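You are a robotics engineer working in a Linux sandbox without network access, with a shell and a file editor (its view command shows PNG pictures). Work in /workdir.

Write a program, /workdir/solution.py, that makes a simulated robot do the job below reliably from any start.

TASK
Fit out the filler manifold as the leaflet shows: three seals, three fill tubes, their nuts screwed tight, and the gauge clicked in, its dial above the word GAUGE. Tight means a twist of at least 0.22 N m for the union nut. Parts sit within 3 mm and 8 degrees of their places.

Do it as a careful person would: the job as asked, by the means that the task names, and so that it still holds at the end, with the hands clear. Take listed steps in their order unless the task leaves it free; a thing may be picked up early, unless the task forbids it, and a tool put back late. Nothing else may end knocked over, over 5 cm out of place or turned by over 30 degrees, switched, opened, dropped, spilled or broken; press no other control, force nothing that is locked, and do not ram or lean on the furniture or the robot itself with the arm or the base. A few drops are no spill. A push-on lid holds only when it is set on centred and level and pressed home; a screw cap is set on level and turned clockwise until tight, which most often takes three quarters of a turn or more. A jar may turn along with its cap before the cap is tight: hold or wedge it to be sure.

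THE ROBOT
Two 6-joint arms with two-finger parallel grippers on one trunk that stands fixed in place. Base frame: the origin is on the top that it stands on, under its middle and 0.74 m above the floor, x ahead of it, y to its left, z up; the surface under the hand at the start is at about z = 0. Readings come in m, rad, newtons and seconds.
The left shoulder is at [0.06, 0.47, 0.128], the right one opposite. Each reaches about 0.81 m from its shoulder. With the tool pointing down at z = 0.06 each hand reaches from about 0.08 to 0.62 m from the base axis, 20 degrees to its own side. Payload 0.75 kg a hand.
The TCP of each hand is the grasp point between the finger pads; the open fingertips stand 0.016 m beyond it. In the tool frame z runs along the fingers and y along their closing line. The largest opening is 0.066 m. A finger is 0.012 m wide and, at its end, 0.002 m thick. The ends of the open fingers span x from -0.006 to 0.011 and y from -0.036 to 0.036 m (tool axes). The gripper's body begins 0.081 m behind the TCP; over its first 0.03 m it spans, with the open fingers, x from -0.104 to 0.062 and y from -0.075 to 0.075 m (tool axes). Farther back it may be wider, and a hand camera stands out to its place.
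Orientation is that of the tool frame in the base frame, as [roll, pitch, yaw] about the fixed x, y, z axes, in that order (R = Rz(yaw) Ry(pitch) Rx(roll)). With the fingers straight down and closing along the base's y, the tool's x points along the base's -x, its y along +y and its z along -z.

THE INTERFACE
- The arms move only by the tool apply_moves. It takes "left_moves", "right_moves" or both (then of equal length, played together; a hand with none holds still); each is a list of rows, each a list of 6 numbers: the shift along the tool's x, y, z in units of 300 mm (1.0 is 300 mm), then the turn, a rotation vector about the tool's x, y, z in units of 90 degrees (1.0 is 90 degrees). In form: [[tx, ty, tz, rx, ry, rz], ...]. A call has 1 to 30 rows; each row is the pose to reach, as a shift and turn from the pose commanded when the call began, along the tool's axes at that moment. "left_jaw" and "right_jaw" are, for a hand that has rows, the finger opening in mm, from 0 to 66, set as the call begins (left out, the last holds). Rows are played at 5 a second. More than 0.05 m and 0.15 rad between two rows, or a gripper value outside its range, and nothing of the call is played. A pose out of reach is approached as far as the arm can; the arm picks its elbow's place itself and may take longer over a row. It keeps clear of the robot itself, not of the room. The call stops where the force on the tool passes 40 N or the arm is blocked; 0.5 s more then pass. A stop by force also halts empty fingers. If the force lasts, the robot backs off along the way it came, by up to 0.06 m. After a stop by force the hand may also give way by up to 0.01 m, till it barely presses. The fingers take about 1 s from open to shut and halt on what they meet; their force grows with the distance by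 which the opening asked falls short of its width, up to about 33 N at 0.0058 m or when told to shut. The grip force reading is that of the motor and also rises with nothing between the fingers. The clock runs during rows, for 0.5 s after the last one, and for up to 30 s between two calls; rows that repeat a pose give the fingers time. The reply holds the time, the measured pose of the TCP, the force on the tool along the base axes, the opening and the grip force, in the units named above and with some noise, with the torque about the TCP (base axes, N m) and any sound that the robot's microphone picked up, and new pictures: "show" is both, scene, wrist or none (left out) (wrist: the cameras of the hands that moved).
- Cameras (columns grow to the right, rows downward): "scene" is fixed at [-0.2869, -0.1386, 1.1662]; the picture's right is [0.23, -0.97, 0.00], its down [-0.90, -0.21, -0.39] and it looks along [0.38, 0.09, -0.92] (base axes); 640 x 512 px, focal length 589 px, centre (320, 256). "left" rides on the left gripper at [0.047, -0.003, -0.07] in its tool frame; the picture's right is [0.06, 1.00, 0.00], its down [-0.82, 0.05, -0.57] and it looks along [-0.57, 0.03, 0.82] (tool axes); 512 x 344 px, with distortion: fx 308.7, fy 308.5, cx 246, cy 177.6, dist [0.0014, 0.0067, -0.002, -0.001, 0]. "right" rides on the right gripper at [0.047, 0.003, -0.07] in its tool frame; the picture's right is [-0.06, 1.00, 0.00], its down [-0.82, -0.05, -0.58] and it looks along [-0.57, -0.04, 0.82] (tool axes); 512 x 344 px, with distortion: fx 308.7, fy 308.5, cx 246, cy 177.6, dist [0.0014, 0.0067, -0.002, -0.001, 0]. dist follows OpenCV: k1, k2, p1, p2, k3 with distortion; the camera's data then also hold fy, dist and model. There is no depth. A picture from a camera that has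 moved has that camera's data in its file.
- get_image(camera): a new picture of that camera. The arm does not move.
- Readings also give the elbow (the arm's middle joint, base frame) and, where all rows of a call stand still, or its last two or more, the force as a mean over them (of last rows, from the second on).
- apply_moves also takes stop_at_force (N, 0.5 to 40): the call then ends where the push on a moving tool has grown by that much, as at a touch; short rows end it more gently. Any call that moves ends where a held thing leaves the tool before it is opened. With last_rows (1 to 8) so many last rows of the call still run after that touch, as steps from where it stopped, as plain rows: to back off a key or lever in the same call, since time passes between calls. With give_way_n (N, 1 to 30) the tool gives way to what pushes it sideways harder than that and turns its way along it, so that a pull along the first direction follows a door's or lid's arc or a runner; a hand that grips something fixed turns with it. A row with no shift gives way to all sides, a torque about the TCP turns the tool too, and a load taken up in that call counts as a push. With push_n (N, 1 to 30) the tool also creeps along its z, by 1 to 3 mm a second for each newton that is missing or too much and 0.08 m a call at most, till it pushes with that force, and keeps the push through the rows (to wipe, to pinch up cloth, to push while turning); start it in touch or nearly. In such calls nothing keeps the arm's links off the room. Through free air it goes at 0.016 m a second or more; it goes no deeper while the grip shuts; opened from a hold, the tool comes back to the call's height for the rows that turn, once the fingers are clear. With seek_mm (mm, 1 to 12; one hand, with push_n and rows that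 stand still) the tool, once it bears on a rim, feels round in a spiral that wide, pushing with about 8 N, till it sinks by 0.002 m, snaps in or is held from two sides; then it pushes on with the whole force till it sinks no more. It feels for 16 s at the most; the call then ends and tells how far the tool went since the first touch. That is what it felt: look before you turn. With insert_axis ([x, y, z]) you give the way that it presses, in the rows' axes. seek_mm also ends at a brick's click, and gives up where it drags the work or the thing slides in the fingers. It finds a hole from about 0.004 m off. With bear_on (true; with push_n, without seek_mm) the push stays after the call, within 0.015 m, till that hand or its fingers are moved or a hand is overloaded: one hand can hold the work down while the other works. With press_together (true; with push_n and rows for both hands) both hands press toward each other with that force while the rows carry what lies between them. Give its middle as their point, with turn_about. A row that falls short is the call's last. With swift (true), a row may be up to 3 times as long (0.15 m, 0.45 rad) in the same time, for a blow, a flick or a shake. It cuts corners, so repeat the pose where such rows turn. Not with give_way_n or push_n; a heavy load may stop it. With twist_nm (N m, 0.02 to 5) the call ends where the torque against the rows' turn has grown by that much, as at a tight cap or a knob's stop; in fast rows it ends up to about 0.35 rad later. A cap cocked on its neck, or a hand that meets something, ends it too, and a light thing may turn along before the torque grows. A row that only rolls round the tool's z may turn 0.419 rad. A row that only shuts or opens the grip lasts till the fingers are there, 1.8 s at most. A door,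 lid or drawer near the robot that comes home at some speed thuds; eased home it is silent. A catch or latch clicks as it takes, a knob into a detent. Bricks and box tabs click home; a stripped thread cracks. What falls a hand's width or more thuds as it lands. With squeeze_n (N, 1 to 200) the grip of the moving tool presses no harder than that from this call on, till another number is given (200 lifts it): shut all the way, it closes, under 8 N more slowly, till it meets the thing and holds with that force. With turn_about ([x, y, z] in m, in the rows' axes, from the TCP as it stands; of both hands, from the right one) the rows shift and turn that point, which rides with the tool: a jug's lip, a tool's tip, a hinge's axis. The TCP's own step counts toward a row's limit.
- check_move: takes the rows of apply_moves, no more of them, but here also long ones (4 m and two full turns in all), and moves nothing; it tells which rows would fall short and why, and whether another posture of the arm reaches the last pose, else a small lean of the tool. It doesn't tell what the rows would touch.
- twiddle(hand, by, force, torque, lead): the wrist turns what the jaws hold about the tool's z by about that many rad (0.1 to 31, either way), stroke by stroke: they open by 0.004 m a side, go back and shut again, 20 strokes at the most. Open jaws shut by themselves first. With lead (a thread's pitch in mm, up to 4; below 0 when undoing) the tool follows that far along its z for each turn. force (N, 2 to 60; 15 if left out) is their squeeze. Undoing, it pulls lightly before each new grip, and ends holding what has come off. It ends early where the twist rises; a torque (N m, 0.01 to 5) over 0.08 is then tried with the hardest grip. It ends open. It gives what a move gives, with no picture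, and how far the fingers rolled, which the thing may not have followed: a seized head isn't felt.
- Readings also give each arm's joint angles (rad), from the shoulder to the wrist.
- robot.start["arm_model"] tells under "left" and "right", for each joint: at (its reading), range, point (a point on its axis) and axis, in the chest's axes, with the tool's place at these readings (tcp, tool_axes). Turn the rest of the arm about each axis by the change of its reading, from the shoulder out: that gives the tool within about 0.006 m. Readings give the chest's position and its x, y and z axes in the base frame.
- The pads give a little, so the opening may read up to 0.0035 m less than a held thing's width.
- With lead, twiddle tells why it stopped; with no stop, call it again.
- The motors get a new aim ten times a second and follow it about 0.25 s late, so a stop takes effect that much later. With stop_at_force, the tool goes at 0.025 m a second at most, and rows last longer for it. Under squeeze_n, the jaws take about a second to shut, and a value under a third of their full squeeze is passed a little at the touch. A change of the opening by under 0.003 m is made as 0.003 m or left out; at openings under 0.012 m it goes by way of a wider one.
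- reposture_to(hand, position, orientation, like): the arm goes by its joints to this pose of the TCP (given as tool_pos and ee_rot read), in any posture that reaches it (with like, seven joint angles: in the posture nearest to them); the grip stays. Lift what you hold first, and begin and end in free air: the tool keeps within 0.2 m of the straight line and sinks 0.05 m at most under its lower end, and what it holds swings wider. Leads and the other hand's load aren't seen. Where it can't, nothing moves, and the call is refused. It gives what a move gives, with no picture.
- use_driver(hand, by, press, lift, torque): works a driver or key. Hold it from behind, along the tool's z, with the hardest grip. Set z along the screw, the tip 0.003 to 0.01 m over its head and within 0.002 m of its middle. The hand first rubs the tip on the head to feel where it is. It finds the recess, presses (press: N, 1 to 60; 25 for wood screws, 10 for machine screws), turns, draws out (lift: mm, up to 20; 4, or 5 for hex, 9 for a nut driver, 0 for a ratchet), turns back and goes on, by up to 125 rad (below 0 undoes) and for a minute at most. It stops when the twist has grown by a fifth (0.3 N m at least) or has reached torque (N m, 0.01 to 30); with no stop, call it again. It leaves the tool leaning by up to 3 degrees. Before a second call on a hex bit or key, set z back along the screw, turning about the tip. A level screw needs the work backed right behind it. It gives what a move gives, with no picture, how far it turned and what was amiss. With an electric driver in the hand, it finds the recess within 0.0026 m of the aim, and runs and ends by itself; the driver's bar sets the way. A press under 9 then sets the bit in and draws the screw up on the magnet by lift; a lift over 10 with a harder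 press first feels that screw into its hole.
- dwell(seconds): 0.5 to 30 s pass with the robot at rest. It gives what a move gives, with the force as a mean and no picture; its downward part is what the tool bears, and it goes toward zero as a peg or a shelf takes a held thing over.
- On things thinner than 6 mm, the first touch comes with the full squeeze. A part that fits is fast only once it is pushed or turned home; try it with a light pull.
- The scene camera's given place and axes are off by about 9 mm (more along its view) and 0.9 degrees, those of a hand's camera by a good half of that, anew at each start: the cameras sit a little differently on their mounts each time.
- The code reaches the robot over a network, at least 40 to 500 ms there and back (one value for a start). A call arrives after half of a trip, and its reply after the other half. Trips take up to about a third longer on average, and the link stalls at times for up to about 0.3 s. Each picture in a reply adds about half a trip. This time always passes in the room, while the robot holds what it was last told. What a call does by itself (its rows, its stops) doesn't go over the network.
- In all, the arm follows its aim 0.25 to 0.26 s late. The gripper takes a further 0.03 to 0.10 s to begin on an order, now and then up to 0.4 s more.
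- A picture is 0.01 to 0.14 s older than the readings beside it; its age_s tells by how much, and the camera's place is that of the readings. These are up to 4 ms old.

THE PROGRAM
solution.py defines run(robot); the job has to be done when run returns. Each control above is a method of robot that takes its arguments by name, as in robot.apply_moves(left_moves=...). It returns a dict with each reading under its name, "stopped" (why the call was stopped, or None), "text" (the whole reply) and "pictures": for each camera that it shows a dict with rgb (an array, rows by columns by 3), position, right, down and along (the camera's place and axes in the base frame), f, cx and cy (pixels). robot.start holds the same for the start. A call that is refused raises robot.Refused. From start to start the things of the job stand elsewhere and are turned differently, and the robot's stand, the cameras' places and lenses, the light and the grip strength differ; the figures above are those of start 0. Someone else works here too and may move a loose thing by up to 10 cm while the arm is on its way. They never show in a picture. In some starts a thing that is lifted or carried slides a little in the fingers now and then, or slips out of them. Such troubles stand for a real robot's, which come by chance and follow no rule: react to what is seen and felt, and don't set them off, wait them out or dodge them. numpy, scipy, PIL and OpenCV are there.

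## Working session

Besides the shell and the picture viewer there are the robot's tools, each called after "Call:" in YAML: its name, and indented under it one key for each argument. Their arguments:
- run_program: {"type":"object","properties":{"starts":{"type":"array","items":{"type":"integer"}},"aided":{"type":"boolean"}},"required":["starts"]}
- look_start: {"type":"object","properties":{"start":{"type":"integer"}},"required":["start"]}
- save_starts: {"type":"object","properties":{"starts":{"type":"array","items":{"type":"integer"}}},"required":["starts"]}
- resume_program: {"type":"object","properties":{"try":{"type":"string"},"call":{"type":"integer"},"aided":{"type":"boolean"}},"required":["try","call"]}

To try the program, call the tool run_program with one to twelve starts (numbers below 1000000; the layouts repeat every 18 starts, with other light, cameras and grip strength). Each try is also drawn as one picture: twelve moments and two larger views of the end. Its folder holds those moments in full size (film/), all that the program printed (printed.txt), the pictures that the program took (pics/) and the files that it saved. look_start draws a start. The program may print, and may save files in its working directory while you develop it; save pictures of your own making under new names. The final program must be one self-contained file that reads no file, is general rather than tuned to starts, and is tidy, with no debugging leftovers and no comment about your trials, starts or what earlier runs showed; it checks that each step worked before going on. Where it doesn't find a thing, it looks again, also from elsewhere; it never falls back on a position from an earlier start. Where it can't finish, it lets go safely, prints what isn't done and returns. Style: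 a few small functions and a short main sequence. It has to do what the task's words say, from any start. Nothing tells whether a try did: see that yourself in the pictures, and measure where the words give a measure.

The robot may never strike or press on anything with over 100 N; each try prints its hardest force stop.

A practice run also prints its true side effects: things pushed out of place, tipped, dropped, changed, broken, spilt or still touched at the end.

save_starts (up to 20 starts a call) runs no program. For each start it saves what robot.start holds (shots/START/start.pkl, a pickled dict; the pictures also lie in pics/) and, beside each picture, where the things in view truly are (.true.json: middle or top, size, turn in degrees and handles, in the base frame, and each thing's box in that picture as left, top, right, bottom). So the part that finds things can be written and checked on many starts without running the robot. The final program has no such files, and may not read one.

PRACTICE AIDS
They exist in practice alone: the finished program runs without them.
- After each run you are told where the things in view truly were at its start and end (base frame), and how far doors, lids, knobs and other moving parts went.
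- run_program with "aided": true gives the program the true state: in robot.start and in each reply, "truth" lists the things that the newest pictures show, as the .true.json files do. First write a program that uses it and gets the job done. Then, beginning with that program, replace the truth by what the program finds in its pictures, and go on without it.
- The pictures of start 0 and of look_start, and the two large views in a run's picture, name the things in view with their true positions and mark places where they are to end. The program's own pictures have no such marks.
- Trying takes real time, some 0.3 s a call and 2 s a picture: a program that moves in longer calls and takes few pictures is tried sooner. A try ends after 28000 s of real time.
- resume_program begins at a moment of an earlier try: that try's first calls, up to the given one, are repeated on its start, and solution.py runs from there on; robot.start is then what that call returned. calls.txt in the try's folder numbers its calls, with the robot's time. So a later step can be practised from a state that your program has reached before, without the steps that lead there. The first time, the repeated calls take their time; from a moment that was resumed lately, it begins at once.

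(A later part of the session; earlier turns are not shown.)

```bash
cd /workdir && cat src/c_vision.py src/d_models.py
```

```text
# ---------------------------------------------------------------- pictures and models

# Channels in which edges are sought (ANY: a step of any colour, either way), and kinds of surface for a model's marks.
RED, GREY, BLUISH, YELLOWISH, BACKDROP, ANY = range(6)
TABLE, LIGHT, DARK, BLUE, BRASS, PALE, PLAIN = range(7)

FINGER_OUTLINE = MM * np.array([(15.3, 17.8, -20), (8.7, 0, 15.9), (-1.5, -0.15, 15.3), (-14.6, 3.55, -20.15)])
SCATTER = np.pad(RANDOM.normal(size=(2500, 6)), ((1, 0), (0, 1)))


def camera_pose(picture):
    axes = Rotation.from_matrix(np.array([picture['right'], picture['down'], picture['along']]).T)
    return pose(picture['position'], axes.as_matrix())


def finger_outlines(eye, width):
    """The part of a hand picture that each finger hides, as corners in the camera's frame."""
    c, a, b, d = FINGER_OUTLINE + Y * width / 2
    outline = np.array([b, a, c, c + 0.2 * Y, 2 * d - b + 0.2 * Y, 2 * d - b])
    return [apply(inv(eye), outline * [1, side, 1]) for side in (1, -1)]


def ramp(value, low, high):
    return np.clip((value - low) / (high - low), 0, 1)


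def sample(image, pixels):
    shape, flat = pixels.shape[:-1], pixels.reshape(-1, 2).astype(np.float32)
    padded = np.pad(flat, ((0, -len(flat) % 256 + 256), (0, 0))).reshape(-1, 256, 2)
    values = cv2.remap(image, padded, None, cv2.INTER_LINEAR, borderMode=cv2.BORDER_CONSTANT)
    return values.reshape((-1,) + image.shape[2:])[:len(flat)].reshape(shape + image.shape[2:])


class View:
    """A picture with its camera's pose; what the fingers hide is masked."""

    def __init__(self, picture, camera, hidden=()):
        self.picture, self.camera, self.hidden = picture, camera, list(hidden)
        free = np.pad(np.ones(np.array(picture['rgb'].shape[:2]) - 4, np.uint8), 2)
        for outline in hidden:
            corners = outline[:, :2] / outline[:, 2:] * picture['f'] + [picture['cx'], picture['cy']]
            cv2.fillPoly(free, [np.int32(corners.clip(-30000, 30000))], 0)
        self.free = cv2.erode(free, np.ones((5, 5)))

    @functools.lru_cache(8)
    def layers(self):
        """The channels in which edges are sought, and how likely each kind of surface is."""
        r, g, b = np.moveaxis(cv2.GaussianBlur(self.picture['rgb'].astype(np.float32), (0, 0), 0.6), -1, 0)
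        grey, teal = (r + g + b) / 3, (g + b) / 2 - r
        blue = ramp((b - g) / (grey + 12), 0.15, 0.28) * ramp((b - g) / np.maximum(b - r, 5), 0.33, 0.48)
        brass, tint = ramp((r - b) / (grey + 12), 0.3, 0.55), teal / (grey + 12) * (1 - blue)
        bench = (tint > 0.15) & (grey > 40)
        typical, level = (np.median(tint[bench]), np.percentile(grey[bench], 60)) if bench.sum() > 2000 else (0.33, 75)
        table, shade = ramp(tint, 0.35 * float(typical), 0.75 * float(typical)), grey / float(level)
        plain = 1 - np.maximum.reduce([table, blue, brass])
        dark = np.maximum(plain * ramp(shade, 1.25, 0.95), ramp(shade, 0.65, 0.45))
        return ([r, grey, b - g, r - b, np.maximum(2 * teal, grey - 0.8 * float(level)), np.dstack([r, g, b])],
                [table * ramp(shade, 0.35, 0.55), plain * ramp(shade, 1.15, 1.5), dark, blue, brass, plain * ramp(shade, 0.8, 1.15),
                 np.maximum(plain, dark)])

    def without(self, solids):
        """The same view with known solids masked too."""
        outlines = []
        for frame, size in solids:
            corners = grid(*[np.linspace(-1, 1, 7)] * 3) * (size[:3] + [size[3], size[3], 0])
            corners = apply(inv(self.camera) @ frame, corners)
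            corners = corners[corners[:, 2] > 0.02]
            if len(corners):
                outlines.append(corners[cv2.convexHull(np.float32(corners[:, :2] / corners[:, 2:]), returnPoints=False)[:, 0]])
        return View(self.picture, self.camera, self.hidden + outlines)

    def pixels(self, points):
        local = (points - self.camera[:3, 3]) @ self.camera[:3, :3]
        x, y = np.moveaxis(np.clip(local[..., :2] / np.maximum(local[..., 2:], 1e-4), -2, 2), -1, 0)
        k1, k2, p1, p2, k3 = self.picture.get('dist', np.zeros(5))
        r2 = x * x + y * y
        gain = 1 + r2 * (k1 + r2 * (k2 + r2 * k3))
        u, v = x * gain + 2 * p1 * x * y + p2 * (r2 + 2 * x * x), y * gain + p1 * (r2 + 2 * y * y) + 2 * p2 * x * y
        f = self.picture['f']
        return np.stack([f * u + self.picture['cx'], self.picture.get('fy', f) * v + self.picture['cy']], -1)

    def eye_in(self, T):
        return (inv(T) @ self.camera)[:3, 3]

    def shows(self, points):
        return sample(self.free, self.pixels(points)) > 0

    def agreement(self, marks, T):
        """For each pose and mark: whether the picture shows that kind of surface there; hidden is 0.4."""
        pixels = self.pixels(apply(T, marks[:, :3]))
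        value = np.zeros(pixels.shape[:-1], np.float32)
        for kind in np.unique(marks[:, 3]).astype(int):
            value[..., marks[:, 3] == kind] = sample(self.layers()[1][kind], pixels[..., marks[:, 3] == kind, :])
        return np.where(sample(self.free, pixels) > 0, value, 0.4)

    def edge_pixels(self, edges, T):
        points = apply(T, edges[:, :3])
        pixels = self.pixels(points)
        along = self.pixels(points + 1e-4 * edges[:, 3:6] @ T[:3, :3].T) - pixels
        along /= norm(along)[:, None] + 1e-12
        return pixels, np.c_[along[:, 1], -along[:, 0]]

    def seek_edges(self, edges, T, reach):
        """For each edge point: the nearest strong step across it, its normal, and whether it is in view and found."""
        pixels, normals = self.edge_pixels(edges, T)
        steps = np.arange(-reach - 1, reach + 1.01, 0.5)
        slope = np.zeros((len(edges), len(steps) - 2), np.float32)
        for channel in np.unique(edges[:, 6]).astype(int):
            rows = edges[:, 6] == channel
            across, along = pixels[rows, None] + steps[:, None] * normals[rows, None], normals[rows, None, ::-1] * [1, -1]
            profile = sum(sample(self.layers()[0][channel], across + k * along) for k in (-1, 0, 1)) / 3
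            rise = profile[:, 2:] - profile[:, :-2]
            slope[rows] = np.abs(rise).max(-1) if channel == ANY else rise
        steps = steps[1:-1]
        peaks = np.where((slope[:, 1:-1] >= slope[:, 2:]) & (slope[:, 1:-1] > slope[:, :-2]), slope[:, 1:-1], 0)
        i, k = np.arange(len(edges)), np.argmax(peaks * np.exp(-0.5 * (steps[1:-1] / reach) ** 2), axis=1)
        a, b, c = slope[i, k], slope[i, k + 1], slope[i, k + 2]
        offset = steps[k + 1] + np.clip(0.25 * (a - c) / np.minimum(a - 2 * b + c, -1e-3), -0.5, 0.5)
        found = pixels + offset[:, None] * normals
        shown = sample(self.free, pixels) > 0
        return found, normals, shown, shown & (peaks[i, k] > 4) & (sample(self.free, found) > 0)


def line_edge(a, b, channel, count):
    """Edge points (place, direction, channel) from a to b in mm; the channel is higher on their left."""
    a, b = np.array(a) * MM, np.array(b) * MM
    share = (np.arange(count)[:, None] + 0.7) / (count + 0.4)
    return np.c_[a + share * (b - a), np.tile((b - a) / norm(b - a), (count, 1)), np.full(count, channel)]


def outline_edge(corners, channel, counts):
    ends = zip(corners, np.roll(corners, -1, 0), itertools.cycle(counts))
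    return np.vstack([line_edge(a, b, channel, count) for a, b, count in ends])


def level_outline(xs, ys, z, channel, counts):
    return outline_edge([(xs[0], ys[0], z), (xs[1], ys[0], z), (xs[1], ys[1], z), (xs[0], ys[1], z)], channel, counts)


def circle(centre, radius, count):
    angle = (np.arange(count) + 0.5) * 2 * np.pi / count
    return (np.array(centre) + radius * np.c_[np.cos(angle), np.sin(angle), 0 * angle]) * MM


def ring_edge(centre, radius, channel, count, hole=False):
    along = np.cross(Z, circle((0, 0, 0), 1 / MM, count))
    return np.c_[circle(centre, radius, count), -along if hole else along, np.full(count, channel)]


def silhouette(points, eye, channel, count, dark=False):
    """Edge points round the outline that a convex body shows to the eye."""
    facing = Rotation.align_vectors([Z], [points.mean(0) - eye])[0].apply(points - eye)
    hull = cv2.convexHull(np.float32(facing[:, :2] / facing[:, 2:]), clockwise=not dark, returnPoints=False)[:, 0]
    sides = points[np.roll(hull, -1)] - points[hull]
    lengths = norm(facing[np.roll(hull, -1), :2] - facing[hull, :2])
    spots = np.interp((np.arange(count) + 0.5) / count * lengths.sum(), np.r_[0, np.cumsum(lengths)], np.arange(len(hull) + 1))
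    side = spots.astype(int)
    return np.c_[points[hull[side]] + (spots - side)[:, None] * sides[side], sides[side] / norm(sides[side])[:, None], np.full(count, channel)]


def lathe(*rings):
    """Points on a round body from (radius, height) pairs in mm."""
    return np.vstack([circle((0, 0, z), radius, 48) for radius, z in rings])


def near_side(edges, eye):
    return edges[((eye - edges[:, :3]) * edges[:, :3])[:, :2].sum(1) > 0]


def marks(kind, points):
    points = np.reshape(points, (-1, 3))
    return np.c_[points, np.full(len(points), kind)]


def fit_edges(sights, T, spread, reaches=(6, 4, 2.5), pivot=np.eye(4), wide=False):
    """Refines a pose on (view, edge model) pairs; spread is how unsure its six parts are, at a pivot on the model.

    With wide, it begins from the best of many trial poses. A seventh unknown takes up how far bright things bloom.
    Returns the pose, the share of the edge points in view that it explains, and its covariance.
    """
    def moved(x):
        return T @ pivot @ from_twist(x[..., :6] * spread) @ inv(pivot)

    def residuals(x):
        return np.concatenate([((view.pixels(apply(moved(x), edges[:, :3])) - found) * normals).sum(-1)
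                               + 0.3 * x[..., 6:] * (edges[:, 6] != ANY) for view, edges, found, normals in matches], -1)

    x, spread = np.zeros(7), np.array(spread, float)
    for scale in (1.5, 0.4) if wide else ():
        trials = x + scale * SCATTER
        support = sum(edge_support(view, model(view.eye_in(moved(x))), moved(x), moved(trials)) for view, model in sights)
        x = trials[np.argmax(support * (1 - 0.008 * norm(trials) ** 2))]
    for reach in reaches:
        matches, in_view, now = [], 0, moved(x)
        for view, model in sights:
            edges = model(view.eye_in(now))
            found, normals, shown, good = view.seek_edges(edges, now, reach)
            matches.append((view, edges[good], found[good], normals[good]))
            in_view += shown.sum()
        for _ in range(4):
            trials = residuals(x + 1e-3 * np.eye(8, 7, -1))
            error, slopes = trials[0], (trials[1:] - trials[0]) / 1e-3
            weights = 1 / (error ** 2 + (reach / 5) ** 2)
            information = (slopes * weights) @ slopes.T + np.eye(7)
            x = x - np.linalg.solve(information, (slopes * weights) @ error + x)
    share = np.sum(np.abs(residuals(x)) < 0.9) / max(in_view, 12)
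    return moved(x), share, inv(information)[:6, :6] * np.outer(spread, spread)


def edge_support(view, edges, T, trials):
    """How much edge the picture shows along the model's edges at each trial pose near T."""
    normals, total = view.edge_pixels(edges, T)[1], 0
    for channel in np.unique(edges[:, 6]).astype(int):
        image = np.log(np.maximum(view.layers()[0][RED if channel == ANY else channel], 0) + 20)
        image = cv2.GaussianBlur(image, (0, 0), 2)
        slopes = np.dstack([cv2.Sobel(image, -1, 1, 0), cv2.Sobel(image, -1, 0, 1)]) * view.free[..., None] / 8
        rows = edges[:, 6] == channel
        steps = (sample(slopes, view.pixels(apply(trials, edges[rows, :3]))) * normals[rows]).sum(-1)
        total += np.clip(np.abs(steps) if channel == ANY else steps, 0, 0.04).sum(-1)
    return total


def search(view, model_marks, step, yaws, least, count, height=0.0):
    """Distinct upright poses on the bench at which a model's marks agree with the picture, best first."""
    anchor = model_marks[0, :3] + height * Z
    spots = grid(np.arange(-0.25, 0.7, step), np.arange(-0.75, 0.7, step), [anchor[2]])
    pixels = view.pixels(spots)
    spots = spots[sample(view.layers()[1][int(model_marks[0, 3])] * view.free, pixels) > 0.6]
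    poses = (pose(spots)[:, None] @ pose(axes=rot(np.outer(yaws, Z))) @ pose(-model_marks[0, :3])).reshape(-1, 4, 4)
    for used, keep in ((5, 8000), (12, 2000), (len(model_marks), 2000)):
        scores = view.agreement(model_marks[:used], poses).mean(-1)
        best = np.argsort(-scores)[:keep]
        poses, scores = poses[best], scores[best]
    poses, found = poses[scores > least], []
    while len(poses) and len(found) < count:
        found.append(poses[0])
        poses = poses[norm(poses[:, :3, 3] - poses[0, :3, 3]) > 0.02]
    return found


# ---------------------------------------------------------------- the station and its parts

# Marks and edges are what pictures show of a thing; step and yaws are how it is sought, spread how unsure that leaves it.
Model = collections.namedtuple('Model', 'name marks edges solids step yaws spread', defaults=[(4 * MM, 4 * MM, 1.2 * MM, 1e-4, 1e-4, 1e-4)])
FULL_TURN = np.arange(-180, 180, 5) * DEG
HALF_TURN = np.arange(-90, 90, 3) * DEG

PORTS = MM * np.array([(0, 75, 150), (0, 0, 150), (0, -75, 150)])
SOCKET = MM * np.array([0, -145, 160])

MANIFOLD_SOLIDS = [
    box((-50, 50), (-189.6, 149.6), (0, 7.4)), box((-25, 25), (-175, 135), (105.7, 137.5)),
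    rod((0, -160, 0), (0, -160, 110), 10), rod((0, 120, 0), (0, 120, 110), 10),
    rod((0, 135, 123), (0, 152, 123), 13), rod((0, 152, 123), (0, 158, 123), 26), rod((0, -145, 137), (0, -145, 160), 10.8),
    *[rod((0, y, 137), (0, y, 150), 15) for y in (75, 0, -75)]]
MANIFOLD_MARKS = np.vstack([
    marks(BRASS, MM * np.array([0, -152, 160])), marks(LIGHT, MM * grid([0], [38, -110, -38, 110], [137.5])),
    marks(DARK, PORTS - 0.003 * Z), marks(BRASS, circle((0, -145, 160), 7.5, 4)),
    marks(LIGHT, MM * grid([-17, 17], [-165, -110, -38, 38, 110], [137.5]))])
MANIFOLD_EDGES = np.vstack([
    level_outline((-25.1, 25.1), (-175, 135), 137.5, RED, (8, 40)),
    level_outline((-49.9, 49.9), (-189.6, 149.6), 7.4, RED, (10, 30)),
    ring_edge((0, -145, 160.1), 10.8, YELLOWISH, 24)])
MANIFOLD_HOLES = np.vstack([ring_edge((0, -145, 159.2), 4.8, YELLOWISH, 12, hole=True),
                            *[ring_edge((0, y, 147.3), 6.8, GREY, 12, hole=True) for y in (75, 0, -75)]])
MANIFOLD_FRONT = np.vstack([
    line_edge((-25.1, -175, 105.7), (-25.1, 135, 105.7), RED, 30),
    *[outline_edge([(-25.1, y + w, 115.3), (-25.1, y - w, 115.3), (-25.1, y - w, 126.8), (-25.1, y + w, 126.8)], RED, (4, 2))
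      for y, w in ((75, 20.1), (0, 20.1), (-75, 20.1), (-145, 18.1))]])

WALL = box((390, 900), (-1500, 1500), (0, 1200))
# The bench top, and the room round the robot's mast and feet that it keeps its hands out of.
ROBOT_SOLIDS = [
    box((-2000, 2000), (-2000, 2000), (-100, 0)), rod((0, 0, 0), (0, 0, 55), 53), rod((0, 0, 0), (-8, 0, 100), 40),
    rod((0, 0, 60), (-200, 0, 610), 40),
    *[solid for y in (470, -470) for solid in (rod((60, y, 0), (60, y, 26), 128), rod((60, y, 0), (60, y, 92), 120),
                                               rod((60, y, 0), (60, y, 170), 70), box((-160, 60), (y - 85, y + 85), (0, 90)))]]


def manifold_edges(eye):
    front = MANIFOLD_FRONT if (-0.025 - eye[0]) > 0.25 * norm(eye - PORTS[1]) else MANIFOLD_FRONT[:0]
    edges = np.vstack([MANIFOLD_EDGES, front])
    near_lip = (edges[:, 6] == YELLOWISH) & (((edges[:, :3] - SOCKET) * (eye - SOCKET))[:, :2].sum(1) > 0)
    return np.vstack([edges[in_sight(eye, edges[:, :3], MANIFOLD_SOLIDS) & ~near_lip], MANIFOLD_HOLES])


def finger_edges(width):
    sides = []
    for side in (1, -1):
        corners = (FINGER_OUTLINE + Y * width / 2)[::-side] * [1, side, 1] / MM
        sides += [line_edge(a, b, BACKDROP, count) for a, b, count in zip(corners, corners[1:], (14, 5, 14))]
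    return np.vstack(sides)


def visible(edges, solids):
    return lambda eye: edges[in_sight(eye, edges[:, :3], solids)]


RACK_SOLIDS = [box((-110, 110), (-35, 35), (0, 4.6)), box((-88, 88), (-18, 18), (0, 50.3))]
RACK_HOLES = MM * grid([-65, 0, 65], [0], [5.5])
RACK = Model('tube rack', np.vstack([
    marks(LIGHT, MM * grid([32, -32], [0], [50])), marks(LIGHT, MM * grid([-80, 80], [-10, 10], [50])),
    marks(LIGHT, MM * grid([-75, 0, 75], [-29, 29], [4])), marks(LIGHT, MM * grid([-103, 103], [0], [4])),
    marks(TABLE, MM * grid([-90, -30, 30, 90], [-47, 47], [0])), marks(TABLE, MM * grid([-121, 121], [-20, 20], [0]))]),
    visible(np.vstack([level_outline((-110.2, 110.2), (-35.2, 35.2), 4.6, RED, (20, 8)),
                       level_outline((-88, 88), (-18, 18), 50.3, RED, (20, 6))]), RACK_SOLIDS), RACK_SOLIDS, 0.005, HALF_TURN)

STAND_SOLIDS = [box((-35, 35), (-35, 35), (0, 5)), rod((0, 0, 0), (0, 0, 30.5), 16)]
STAND = Model('gauge stand', np.vstack([
    marks(DARK, MM * np.array([0, 0, 29])), marks(LIGHT, circle((0, 0, 30), 11, 6)),
    marks(LIGHT, level_outline((-30, 30), (-30, 30), 5, RED, [4])[:, :3]), marks(TABLE, circle((0, 0, 0), 50, 8))]),
    visible(np.vstack([level_outline((-34.5, 34.5), (-34.5, 34.5), 4.7, RED, [8]), ring_edge((0, 0, 30.6), 5.3, GREY, 8, hole=True)]),
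            STAND_SOLIDS), STAND_SOLIDS, 0.002, HALF_TURN[:30:2])

# The leaflet's frame is on its lower edge; it leans back toward +x.
LEAFLET_FACE = pose(axes=rot(29 * DEG * Y))
LEAFLET = Model('leaflet', np.vstack([
    marks(LIGHT, MM * np.array([6, 0, 10])), marks(TABLE, MM * grid([-14], [0, 70, -70], [0])),
    marks(LIGHT, MM * grid([6], [70, -70, 140, -140, 200, -200], [10])), marks(TABLE, MM * grid([-14], [140, -140, 200, -200], [0])),
    marks(LIGHT, apply(LEAFLET_FACE, MM * grid([0], [-200, -100, 0, 100, 200], [60, 140]))),
    marks(TABLE, MM * grid([0, 15], [-228, 228], [0]))]),
    lambda eye: outline_edge([(14, 210, 25), (0, 210, 0), (0, -210, 0), (14, -210, 25)], RED, (4, 30, 4, 0)),
    [box((0, 195), (-215, 215), (0, 6)), *placed(LEAFLET_FACE, [box((-2, 30), (-215, 215), (0, 305))]),
     box((100, 195), (-215, 215), (0, 170))], 0.008, HALF_TURN[12:-12])


def seal_edges(eye):
    outline = silhouette(lathe((11, 0.6), (12, 1.8), (12, 9.5), (11.3, 10)), eye, BLUISH, 40)
    return np.vstack([outline, near_side(ring_edge((0, 0, 10), 6.8, BLUISH, 20, hole=True), eye)])


def seal_top_edges(eye):
    """Without the foot, which a port mirrors."""
    edges = seal_edges(eye)
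    return edges[edges[:, 2] > 5 * MM]


SEAL = Model('seal', np.vstack([marks(BLUE, circle((0, 0, 10), 9.5, 8)), marks(BLUE, circle((0, 0, 5), 9.5, 4))]),
             seal_edges, [rod((0, 0, 0), (0, 0, 10), 12)], 0.002, [0])

NUT = Model('nut', np.vstack([marks(PALE, circle((0, 0, 24), 13, 4)), marks(DARK, circle((0, 0, 24), 2, 3)),
                              marks(PALE, circle((0, 0, 24), 16, 6)), marks(TABLE, circle((0, 0, 12), 36, 8))]),
            lambda eye: np.vstack([ring_edge((0, 0, 24), 19.4, RED, 32), near_side(ring_edge((0, 0, 24), 7, RED, 20, hole=True), eye)]),
            [rod((0, 0, 0), (0, 0, 24), 20)], 0.002, [0])

# A tube's frame is at its lower end.
TUBE_SOLIDS = [rod((0, 0, 0), (0, 0, 165), 6), rod((0, 0, 136), (0, 0, 139), 12)]


TUBE_TOP = np.vstack([ring_edge((0, 0, 165), 3.95, GREY, 16, hole=True), ring_edge((0, 0, 165), 5.15, GREY, 20)])


def tube_edges(eye):
    """The flat ring at the top; it is the surest thing to see of a standing tube."""
    return TUBE_TOP


def whole_tube_edges(eye):
    side = 6.2 * np.cross(Z, eye) / np.hypot(*eye[:2])
    low = np.vstack([near_side(ring_edge((0, 0, 0.5), 5.9, ANY, 32), eye),
                     *[line_edge(way * side + 3 * Z, way * side + 70 * Z, ANY, 12) for way in (1, -1)]])
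    hidden = distance(eye + (low[:, :3] - eye) * ((eye[2] - 0.1375) / (eye[2] - low[:, 2:3])), TUBE_SOLIDS[1:]) < 0.7 * MM
    return np.vstack([TUBE_TOP, low[~hidden]])


TUBE = Model('tube', np.vstack([marks(DARK, MM * np.array([0, 0, 165])), marks(LIGHT, circle((0, 0, 140), 9.5, 6))]),
             tube_edges, TUBE_SOLIDS, 0.002, [0], (3 * MM, 3 * MM, 0.4 * MM, 1e-4, 1e-4, 1e-4))

# The gauge's frame is under the middle of its case as it lies on its dial, with the stem toward +x.
ALONG_STEM = pose(12 * MM * Z, rot(Y * np.pi / 2))
GAUGE_SOLIDS = [rod((0, 0, 0), (0, 0, 24), 25), rod((24, 0, 12), (39, 0, 12), 8.5), rod((39, 0, 12), (54, 0, 12), 4)]
GAUGE_BODIES = [(lathe((25.2, 0), (25.2, 5.5), (24.9, 23.2), (24.2, 24)), BACKDROP, 48),
                (apply(ALONG_STEM, np.vstack([circle((0, 0, z), 9.8, 6) for z in (23, 39)])[:, [1, 0, 2]]), YELLOWISH, 30),
                (apply(ALONG_STEM, lathe((4, 39), (4, 52), (2.6, 54))), YELLOWISH, 24)]


def gauge_edges(eye):
    """The outlines of case, hexagon and plug, and the line between the dark case and its bright bezel."""
    bezel = near_side(ring_edge((0, 0, 5.5), 25, GREY, 48, hole=True), eye)
    found = [bezel[in_sight(eye, bezel[:, :3], GAUGE_SOLIDS) & (np.hypot(*eye[:2]) > abs(eye[2]))]]
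    for i, (points, channel, count) in enumerate(GAUGE_BODIES):
        edges = silhouette(points, eye, channel, count, dark=i == 0)
        behind = edges[:, :3] + 0.012 * (edges[:, :3] - eye) / norm(edges[:, :3] - eye)[:, None]
        edges[(edges[:, 2] < 5.5 * MM) & (i == 0), 6] = ANY
        found.append(edges[in_sight(eye, behind, GAUGE_SOLIDS[:i] + GAUGE_SOLIDS[i + 1:])])
    return np.vstack(found)


GAUGE = Model('gauge', np.vstack([
    marks(BRASS, MM * np.array([(44, 0, 13), (36, 0, 16)])), marks(PLAIN, circle((0, 0, 24), 19, 8)),
    marks(BRASS, MM * np.array([(33, 5, 16), (33, -5, 16), (41, 0, 13), (47, 0, 13), (51, 0, 12)])),
    marks(TABLE, MM * np.array([(48, 14, 12), (48, -14, 12), (-42, 0, 12)]))]),
    gauge_edges, GAUGE_SOLIDS, 0.002, FULL_TURN, (4 * MM, 4 * MM, 2 * MM, 0.05, 0.05, 0.12))


class Part:
    """A part that lies loose (seat None), or stands in a seat."""

    def __init__(self, model, T, seat=None):
        self.model, self.pose, self.seat, self.fitted, self.turned = model, T, seat, False, 0

    def solids(self):
        return placed(self.pose, self.model.solids)
```

```bash
cd /workdir && cat src/e_calib.py src/f_survey.py
```

```text
# ---------------------------------------------------------------- calibration

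class Station:
    """What is known of the bench: the two arms, where the fixtures stand and where the parts lie."""

    def __init__(self, robot):
        self.left, self.right = self.arms = Arm(robot, 'left'), Arm(robot, 'right')
        self.manifold = self.rack = self.stand = self.lost = None
        self.busy, self.mishaps = self.left, []
        self.fixtures = [box((-2000, 2000), (-2000, 2000), (0, 245)), box((480, 900), (-2000, 2000), (0, 2000))]
        self.parts = []

    def other(self, arm):
        return self.left if arm is self.right else self.right

    def solids(self, arm, but=None, other_arm=True):
        parts = [solid for part in self.parts if part is not but for solid in part.solids()]
        return ROBOT_SOLIDS + self.fixtures + parts + (self.other(arm).solids() if other_arm else [])

    def go(self, arm, q, **options):
        arm.travel(q, self.solids(arm), **options)

    def look(self, arm, q, **options):
        self.go(arm, q, rest=2, show='wrist', **options)
        return arm.view()

    def take_turn(self, arm):
        """Puts the other arm out of the way."""
        self.busy, idle = arm, self.other(arm)
        rest = idle.joints(pose((0.27, 0.47 * idle.side, 0.34), tool_axes(np.pi, -0.1)))
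        if norm(idle.q - rest) > 0.3:
            self.go(idle, rest)


def viewpoints(arm, solids, targets, ranges, yaws, pitches, margin=0.025):
    """Reachable, free joint readings at which the hand camera has a target just beyond the fingertips."""
    choice = grid(np.arange(len(targets)), ranges, yaws, pitches)
    axes = tool_axes(choice[:, 2], choice[:, 3])
    sight = np.array([0, 0, 0.035]) - arm.eye[:3, 3]
    spot = arm.eye[:3, 3] + choice[:, 1:2] * sight / norm(sight)
    q = arm.joints(pose(np.array(targets)[choice[:, 0].astype(int)] - np.einsum('nij,nj->ni', axes, spot), axes))
    q = q[arm.slack(q) > 0.04]
    return q[arm.clearance(q, solids) > margin]


def calibrate_eye(arm):
    """Finds where the hand camera sits relative to the fingers, from their outlines at several openings."""
    sights = []
    for opening in (0.044, 0.022, OPEN):
        arm.hold(6, jaw=opening, show='wrist')
        edges = finger_edges(arm.width)
        sights.append((View(arm.reply['pictures'][arm.name], arm.eye), lambda eye, edges=edges: edges))
    shifts = MM * grid(np.arange(-18, 19, 1.2), np.arange(-14, 15, 1.2), np.arange(-18, 19, 2.4))
    support = sum(edge_support(view, model(None), pose(), pose(shifts)) for view, model in sights)
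    fingers, share, _ = fit_edges(sights, pose(shifts[np.argmax(support)]), [0.01] * 3 + [0.005] * 3, (6, 4, 2.5))
    note('eye', arm.name, share, to_twist(fingers) / MM)
    if share > 0.5:
        arm.eye = inv(fingers) @ arm.eye
    return share > 0.5


def solve_errors(station):
    """Fits both arms' errors and the manifold's place to all sightings of it."""
    count = len(ERROR_SPREAD)

    def residuals(x):
        parts = [x[3:]]
        for arm, errors in zip(station.arms, x[3:].reshape(2, count) * ERROR_SPREAD):
            if arm.sightings:
                q, seen, weight = map(np.array, zip(*arm.sightings))
                twist = to_twist(inv(true_pose(q, arm.side, errors) @ arm.eye @ seen) @ flat_pose(*x[:3]))
                parts.append(np.einsum('nij,nj->ni', weight, twist).ravel())
        return np.concatenate(parts)

    x = np.r_[to_twist(station.manifold)[[0, 1, 5]], *[arm.errors / ERROR_SPREAD for arm in station.arms]]
    result = least_squares(residuals, x, loss='soft_l1', f_scale=3, x_scale='jac', max_nfev=25)
    station.manifold = flat_pose(*result.x[:3])
    station.left.errors, station.right.errors = result.x[3:].reshape(2, count) * ERROR_SPREAD
    note('solve', result.x[:3], 'rms', np.sqrt(np.mean(result.fun[2 * count:] ** 2)), abs(result.fun[2 * count:]).max())


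def match_manifold(view, guess, span):
    """Fits the manifold to a picture in which it may lie up to span radians off its guess."""
    edges = manifold_edges(view.eye_in(guess))
    steps = np.arange(-span, span + 1e-6, 0.009)
    turns = view.camera @ pose(axes=rot(grid(steps, steps, steps[::2]))) @ inv(view.camera)
    start = turns[np.argmax(edge_support(view, edges[::3], guess, turns @ guess))] @ guess
    spread = [0.03] * 3 + [0.1] * 3
    T = fit_edges([(view, manifold_edges)], start, spread, (12, 8, 5))[0]
    across = edges[np.abs(edges[:, 4]) < 0.9]
    slides = T @ pose(np.outer(np.arange(-0.05, 0.05, MM), Y))
    T, share, covariance = fit_edges([(view, manifold_edges)], slides[np.argmax(edge_support(view, across, T, slides))], spread, (6, 4, 2.5))
    return T, min(share, 0.1 + fit_edges([(view, lambda eye: across)], T, [1e-6] * 6, [2.5])[1]), covariance


def sight_manifold(station, arm, view):
    """Adds what this picture shows of the manifold to the calibration; says whether it showed it."""
    fits = []
    if station.manifold is not None:
        fits.append(match_manifold(view, station.manifold, 0.12 if len(arm.sightings) < 4 else 0.036))
    if not arm.sightings:
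        guesses = search(view, MANIFOLD_MARKS, 0.004, np.arange(-180, 180, 3) * DEG, 0.6, 2)
        fits += [match_manifold(view, guess, 0.045) for guess in guesses]
    T, share, covariance = max(fits, key=lambda fit: fit[1], default=(None, 0, None))
    note('sight', arm.name, len(fits), share, None if T is None else to_twist(T) / MM)
    if share < 0.68 or np.sum(view.shows(apply(T, MANIFOLD_EDGES[:, :3]))) < 50:
        return False
    covariance = 4 * covariance + np.diag([0.25 * MM] * 3 + [0.06 * DEG] * 3) ** 2
    arm.sightings.append((arm.q, inv(view.camera) @ T, np.linalg.cholesky(inv(covariance)).T))
    arm.pictures.append(view.picture)
    if station.manifold is None:
        station.manifold = flat_pose(*to_twist(T)[[0, 1, 5]])
    solve_errors(station)
    return True


def find_manifold(station, arm):
    """Looks along the bench from above until the hand camera is calibrated and has seen the manifold."""
    eye_known = False
    for x, y, yaw in ((0.17, 0.05, 60), (0.08, 0.05, 70), (0.25, 0.1, 50), (0.15, -0.05, 80), (0.15, 0.15, 40)):
        middle = (x, -0.03 + y * arm.side, 0.14) if station.manifold is None else station.manifold[:3, 3] + (x - 0.17, y * arm.side - 0.07, 0.14)
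        options = viewpoints(arm, station.solids(arm), [middle], (0.33, 0.3), -arm.side * DEG * (yaw + np.array([0, 15, -15, 30, -30])), DEG * np.array([45, 35, 55]))
        if len(options):
            station.look(arm, options[0])
            eye_known = eye_known or calibrate_eye(arm)
            if eye_known and sight_manifold(station, arm, arm.view()):
                return
    raise Trouble(f'the {arm.name} hand camera did not find the manifold')


def error_slopes(arm, q):
    """How the tool's pose at q, in steps of what can be seen, changes with each of the arm's errors."""
    base = inv(arm.tool(q))
    slopes = [to_twist(base @ true_pose(q, arm.side, arm.errors + step)) / 0.01 for step in 0.01 * np.diag(ERROR_SPREAD)]
    return np.stack(slopes, -1) / np.repeat([0.3 * MM, 0.12 * DEG], 3)[:, None]


def calibrate(station, arm, wanted=11):
    """Views the manifold from the postures about which the arm's calibration is least sure."""
    station.take_turn(arm)
    find_manifold(station, arm)
    tried = [arm.q]
    while len(arm.sightings) < wanted and len(tried) < 2 * wanted:
        floor = 235 if len(arm.sightings) < 4 else 180
        station.fixtures = placed(station.manifold, [box((-900, 900), (-900, 900), (0, floor)), box((170, 900), (-900, 900), (0, 270)), WALL])
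        targets = apply(station.manifold, MM * grid([0], [-110, -40, 40], [137]))
        q = viewpoints(arm, station.solids(arm), targets, (0.17, 0.22, 0.3), np.arange(0, 360, 25) * DEG, np.array([-10, 5, 20, 40, 60]) * DEG)
        known = error_slopes(arm, np.array(tried)).reshape(-1, len(ERROR_SPREAD))
        slopes = error_slopes(arm, q)
        doubt = np.einsum('nij,jk,nik->n', slopes, inv(known.T @ known + np.eye(len(ERROR_SPREAD))), slopes)
        pull = 1.5 if len(arm.sightings) < 3 else 0.12
        best = q[np.argmax(np.log(doubt) - pull * norm(q - arm.q))]
        tried.append(best)
        with contextlib.suppress(Trouble):
            sight_manifold(station, arm, station.look(arm, best))
    if len(arm.sightings) < wanted - 3:
        raise Trouble(f'the {arm.name} arm could not be calibrated')


# ---------------------------------------------------------------- finding things

NEEDED = ((SEAL, 3), (NUT, 3), (GAUGE, 1))


def find_fixture(model, views, known):
    """The pose of a fixture that agrees best with all the pictures together, or None."""
    views = [view.without(known) for view in views]
    guesses = np.array([T for view in views for T in search(view, model.marks, model.step, model.yaws, 0.62, 12)])
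    if not len(guesses):
        return None
    scores, fits = np.array([view.agreement(model.marks, guesses).mean(-1) for view in views]), []
    votes = (np.maximum(scores - 0.5, 0) ** 4).sum(0)
    for _ in range(min(6, len(guesses))):
        best = np.argmax(votes)
        votes[norm(guesses[:, :3, 3] - guesses[best, :3, 3]) < 0.012] *= 0.1
        good = [(views[i], model.edges) for i in np.argsort(-scores[:, best])[:6] if scores[i, best] > 0.55]
        T, share, covariance = fit_edges(good, guesses[best], [0.012, 0.012, MM, 1e-4, 1e-4, 0.04], (8, 4, 2.5), wide=True)
        score = max(view.agreement(model.marks, T).mean() for view, _ in good)
        note('fixture', model.name, len(good), share, score, to_twist(T) / MM, np.sqrt(np.diag(covariance))[:2] / MM)
        if share > 0.7 and score > 0.6 and covariance[0, 0] + covariance[1, 1] < (3 * MM) ** 2:
            fits.append((share * score, T))
    return max(fits, key=lambda fit: fit[0])[1] if fits else None


def find_parts(model, view, fixtures):
    """Poses of the parts of one kind that this picture shows lying on the bench."""
    found = []
    for guess in search(view, model.marks, model.step, model.yaws, 0.68, 6):
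        if in_sight(view.camera[:3, 3], apply(guess, model.marks[2:4, :3]), fixtures).all():
            T, share, _ = fit_edges([(view, model.edges)], guess, model.spread, (5, 3, 2.5), wide=model is GAUGE)
            if share > 0.6 and view.agreement(model.marks, T).mean() > 0.68:
                found.append(T)
    return found


def note_parts(station, view):
    """Adds the loose parts that a picture shows and that are not known yet."""
    view = view.without([solid for part in station.parts if part.seat for solid in part.solids()])
    for model, _ in NEEDED:
        for T in find_parts(model, view, station.fixtures):
            if all(norm(part.pose[:3, 3] - T[:3, 3]) > 0.02 for part in station.parts):
                station.parts.append(Part(model, T))


def sweep(station, views, near=None, count=16):
    """Yields new views of the bench, each of what has been seen least so far."""
    cells = apply(station.manifold, grid(np.arange(-0.27, 0.33, 0.025), np.arange(-0.55, 0.5, 0.025), [0.01]))
    hiding = placed(station.manifold, MANIFOLD_SOLIDS) + ROBOT_SOLIDS[1:]
    cells = cells[distance(cells, hiding) > 0.005]
    worth = np.ones(len(cells)) if near is None else 0.03 + np.exp(-(norm((cells - near)[:, :2]) / 0.12) ** 2)

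    def seen(view):
        close = view.shows(cells) & (norm(cells - view.camera[:3, 3]) < 0.52)
        close[close] = in_sight(view.camera[:3, 3], cells[close], hiding)
        return close

    for _ in range(count):
        for view in views:
            worth[seen(view)] *= 0.3
        choices = []
        for arm in station.arms:
            targets = cells[RANDOM.choice(len(cells), 14, p=worth / worth.sum())]
            options = viewpoints(arm, station.solids(arm, other_arm=False), targets, (0.33, 0.42), FULL_TURN[::6], np.array([0, 25, 45]) * DEG)
            for q in RANDOM.permutation(options)[:40]:
                gain = worth @ seen(View(arm.pictures[0], arm.tool(q) @ arm.eye, finger_outlines(arm.eye, OPEN)))
                choices.append((gain / (1 + 0.12 * norm(q - arm.q)) * (1 if arm is station.busy else 0.75), arm, q))
        _, arm, q = max(choices, key=lambda choice: choice[0])
        station.take_turn(arm)
        views = [station.look(arm, q, jaw=OPEN)]
        yield views[0]


def find_fixtures(station, views):
    """Finds the leaflet, the rack and the stand, and from then on plans round them."""
    found, known = {}, placed(station.manifold, MANIFOLD_SOLIDS + [WALL])
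    for view in sweep(station, list(views)):
        views.append(view)
        for model in (LEAFLET, RACK, STAND):
            masked = known + ROBOT_SOLIDS[1:]
            if model.name not in found and search(view.without(masked), model.marks, model.step, model.yaws, 0.64, 1):
                T = find_fixture(model, views[-14:], masked)
                if T is not None:
                    found[model.name], known = T, known + placed(T, model.solids)
        note('survey', list(found))
        if len(found) == 3:
            station.fixtures, station.rack, station.stand = known, found[RACK.name], found[STAND.name]
            return
    raise Trouble('the leaflet, the tube rack or the gauge stand was not found')


def find_loose_parts(station, views=(), count=16):
    """Searches the bench until all loose parts are known, first where one was last lost."""
    def complete():
        return all(sum(part.model is model for part in station.parts) >= needed for model, needed in NEEDED)

    for view in views:
        note_parts(station, view)
    for view in () if complete() else sweep(station, views, station.lost, count):
        note_parts(station, view)
        note('parts', [part.model.name for part in station.parts])
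        if complete():
            break


def survey(station):
    views = [View(picture, arm.tool(q) @ arm.eye, finger_outlines(arm.eye, OPEN))
             for arm in station.arms for picture, (q, _, _) in zip(arm.pictures, arm.sightings)]
    find_fixtures(station, views)
    station.parts = [Part(TUBE, T, Seat(T @ SPINS, 0.045, 0.065, (RACK.edges, station.rack))) for T in station.rack @ pose(RACK_HOLES)]
    find_loose_parts(station, views)
```

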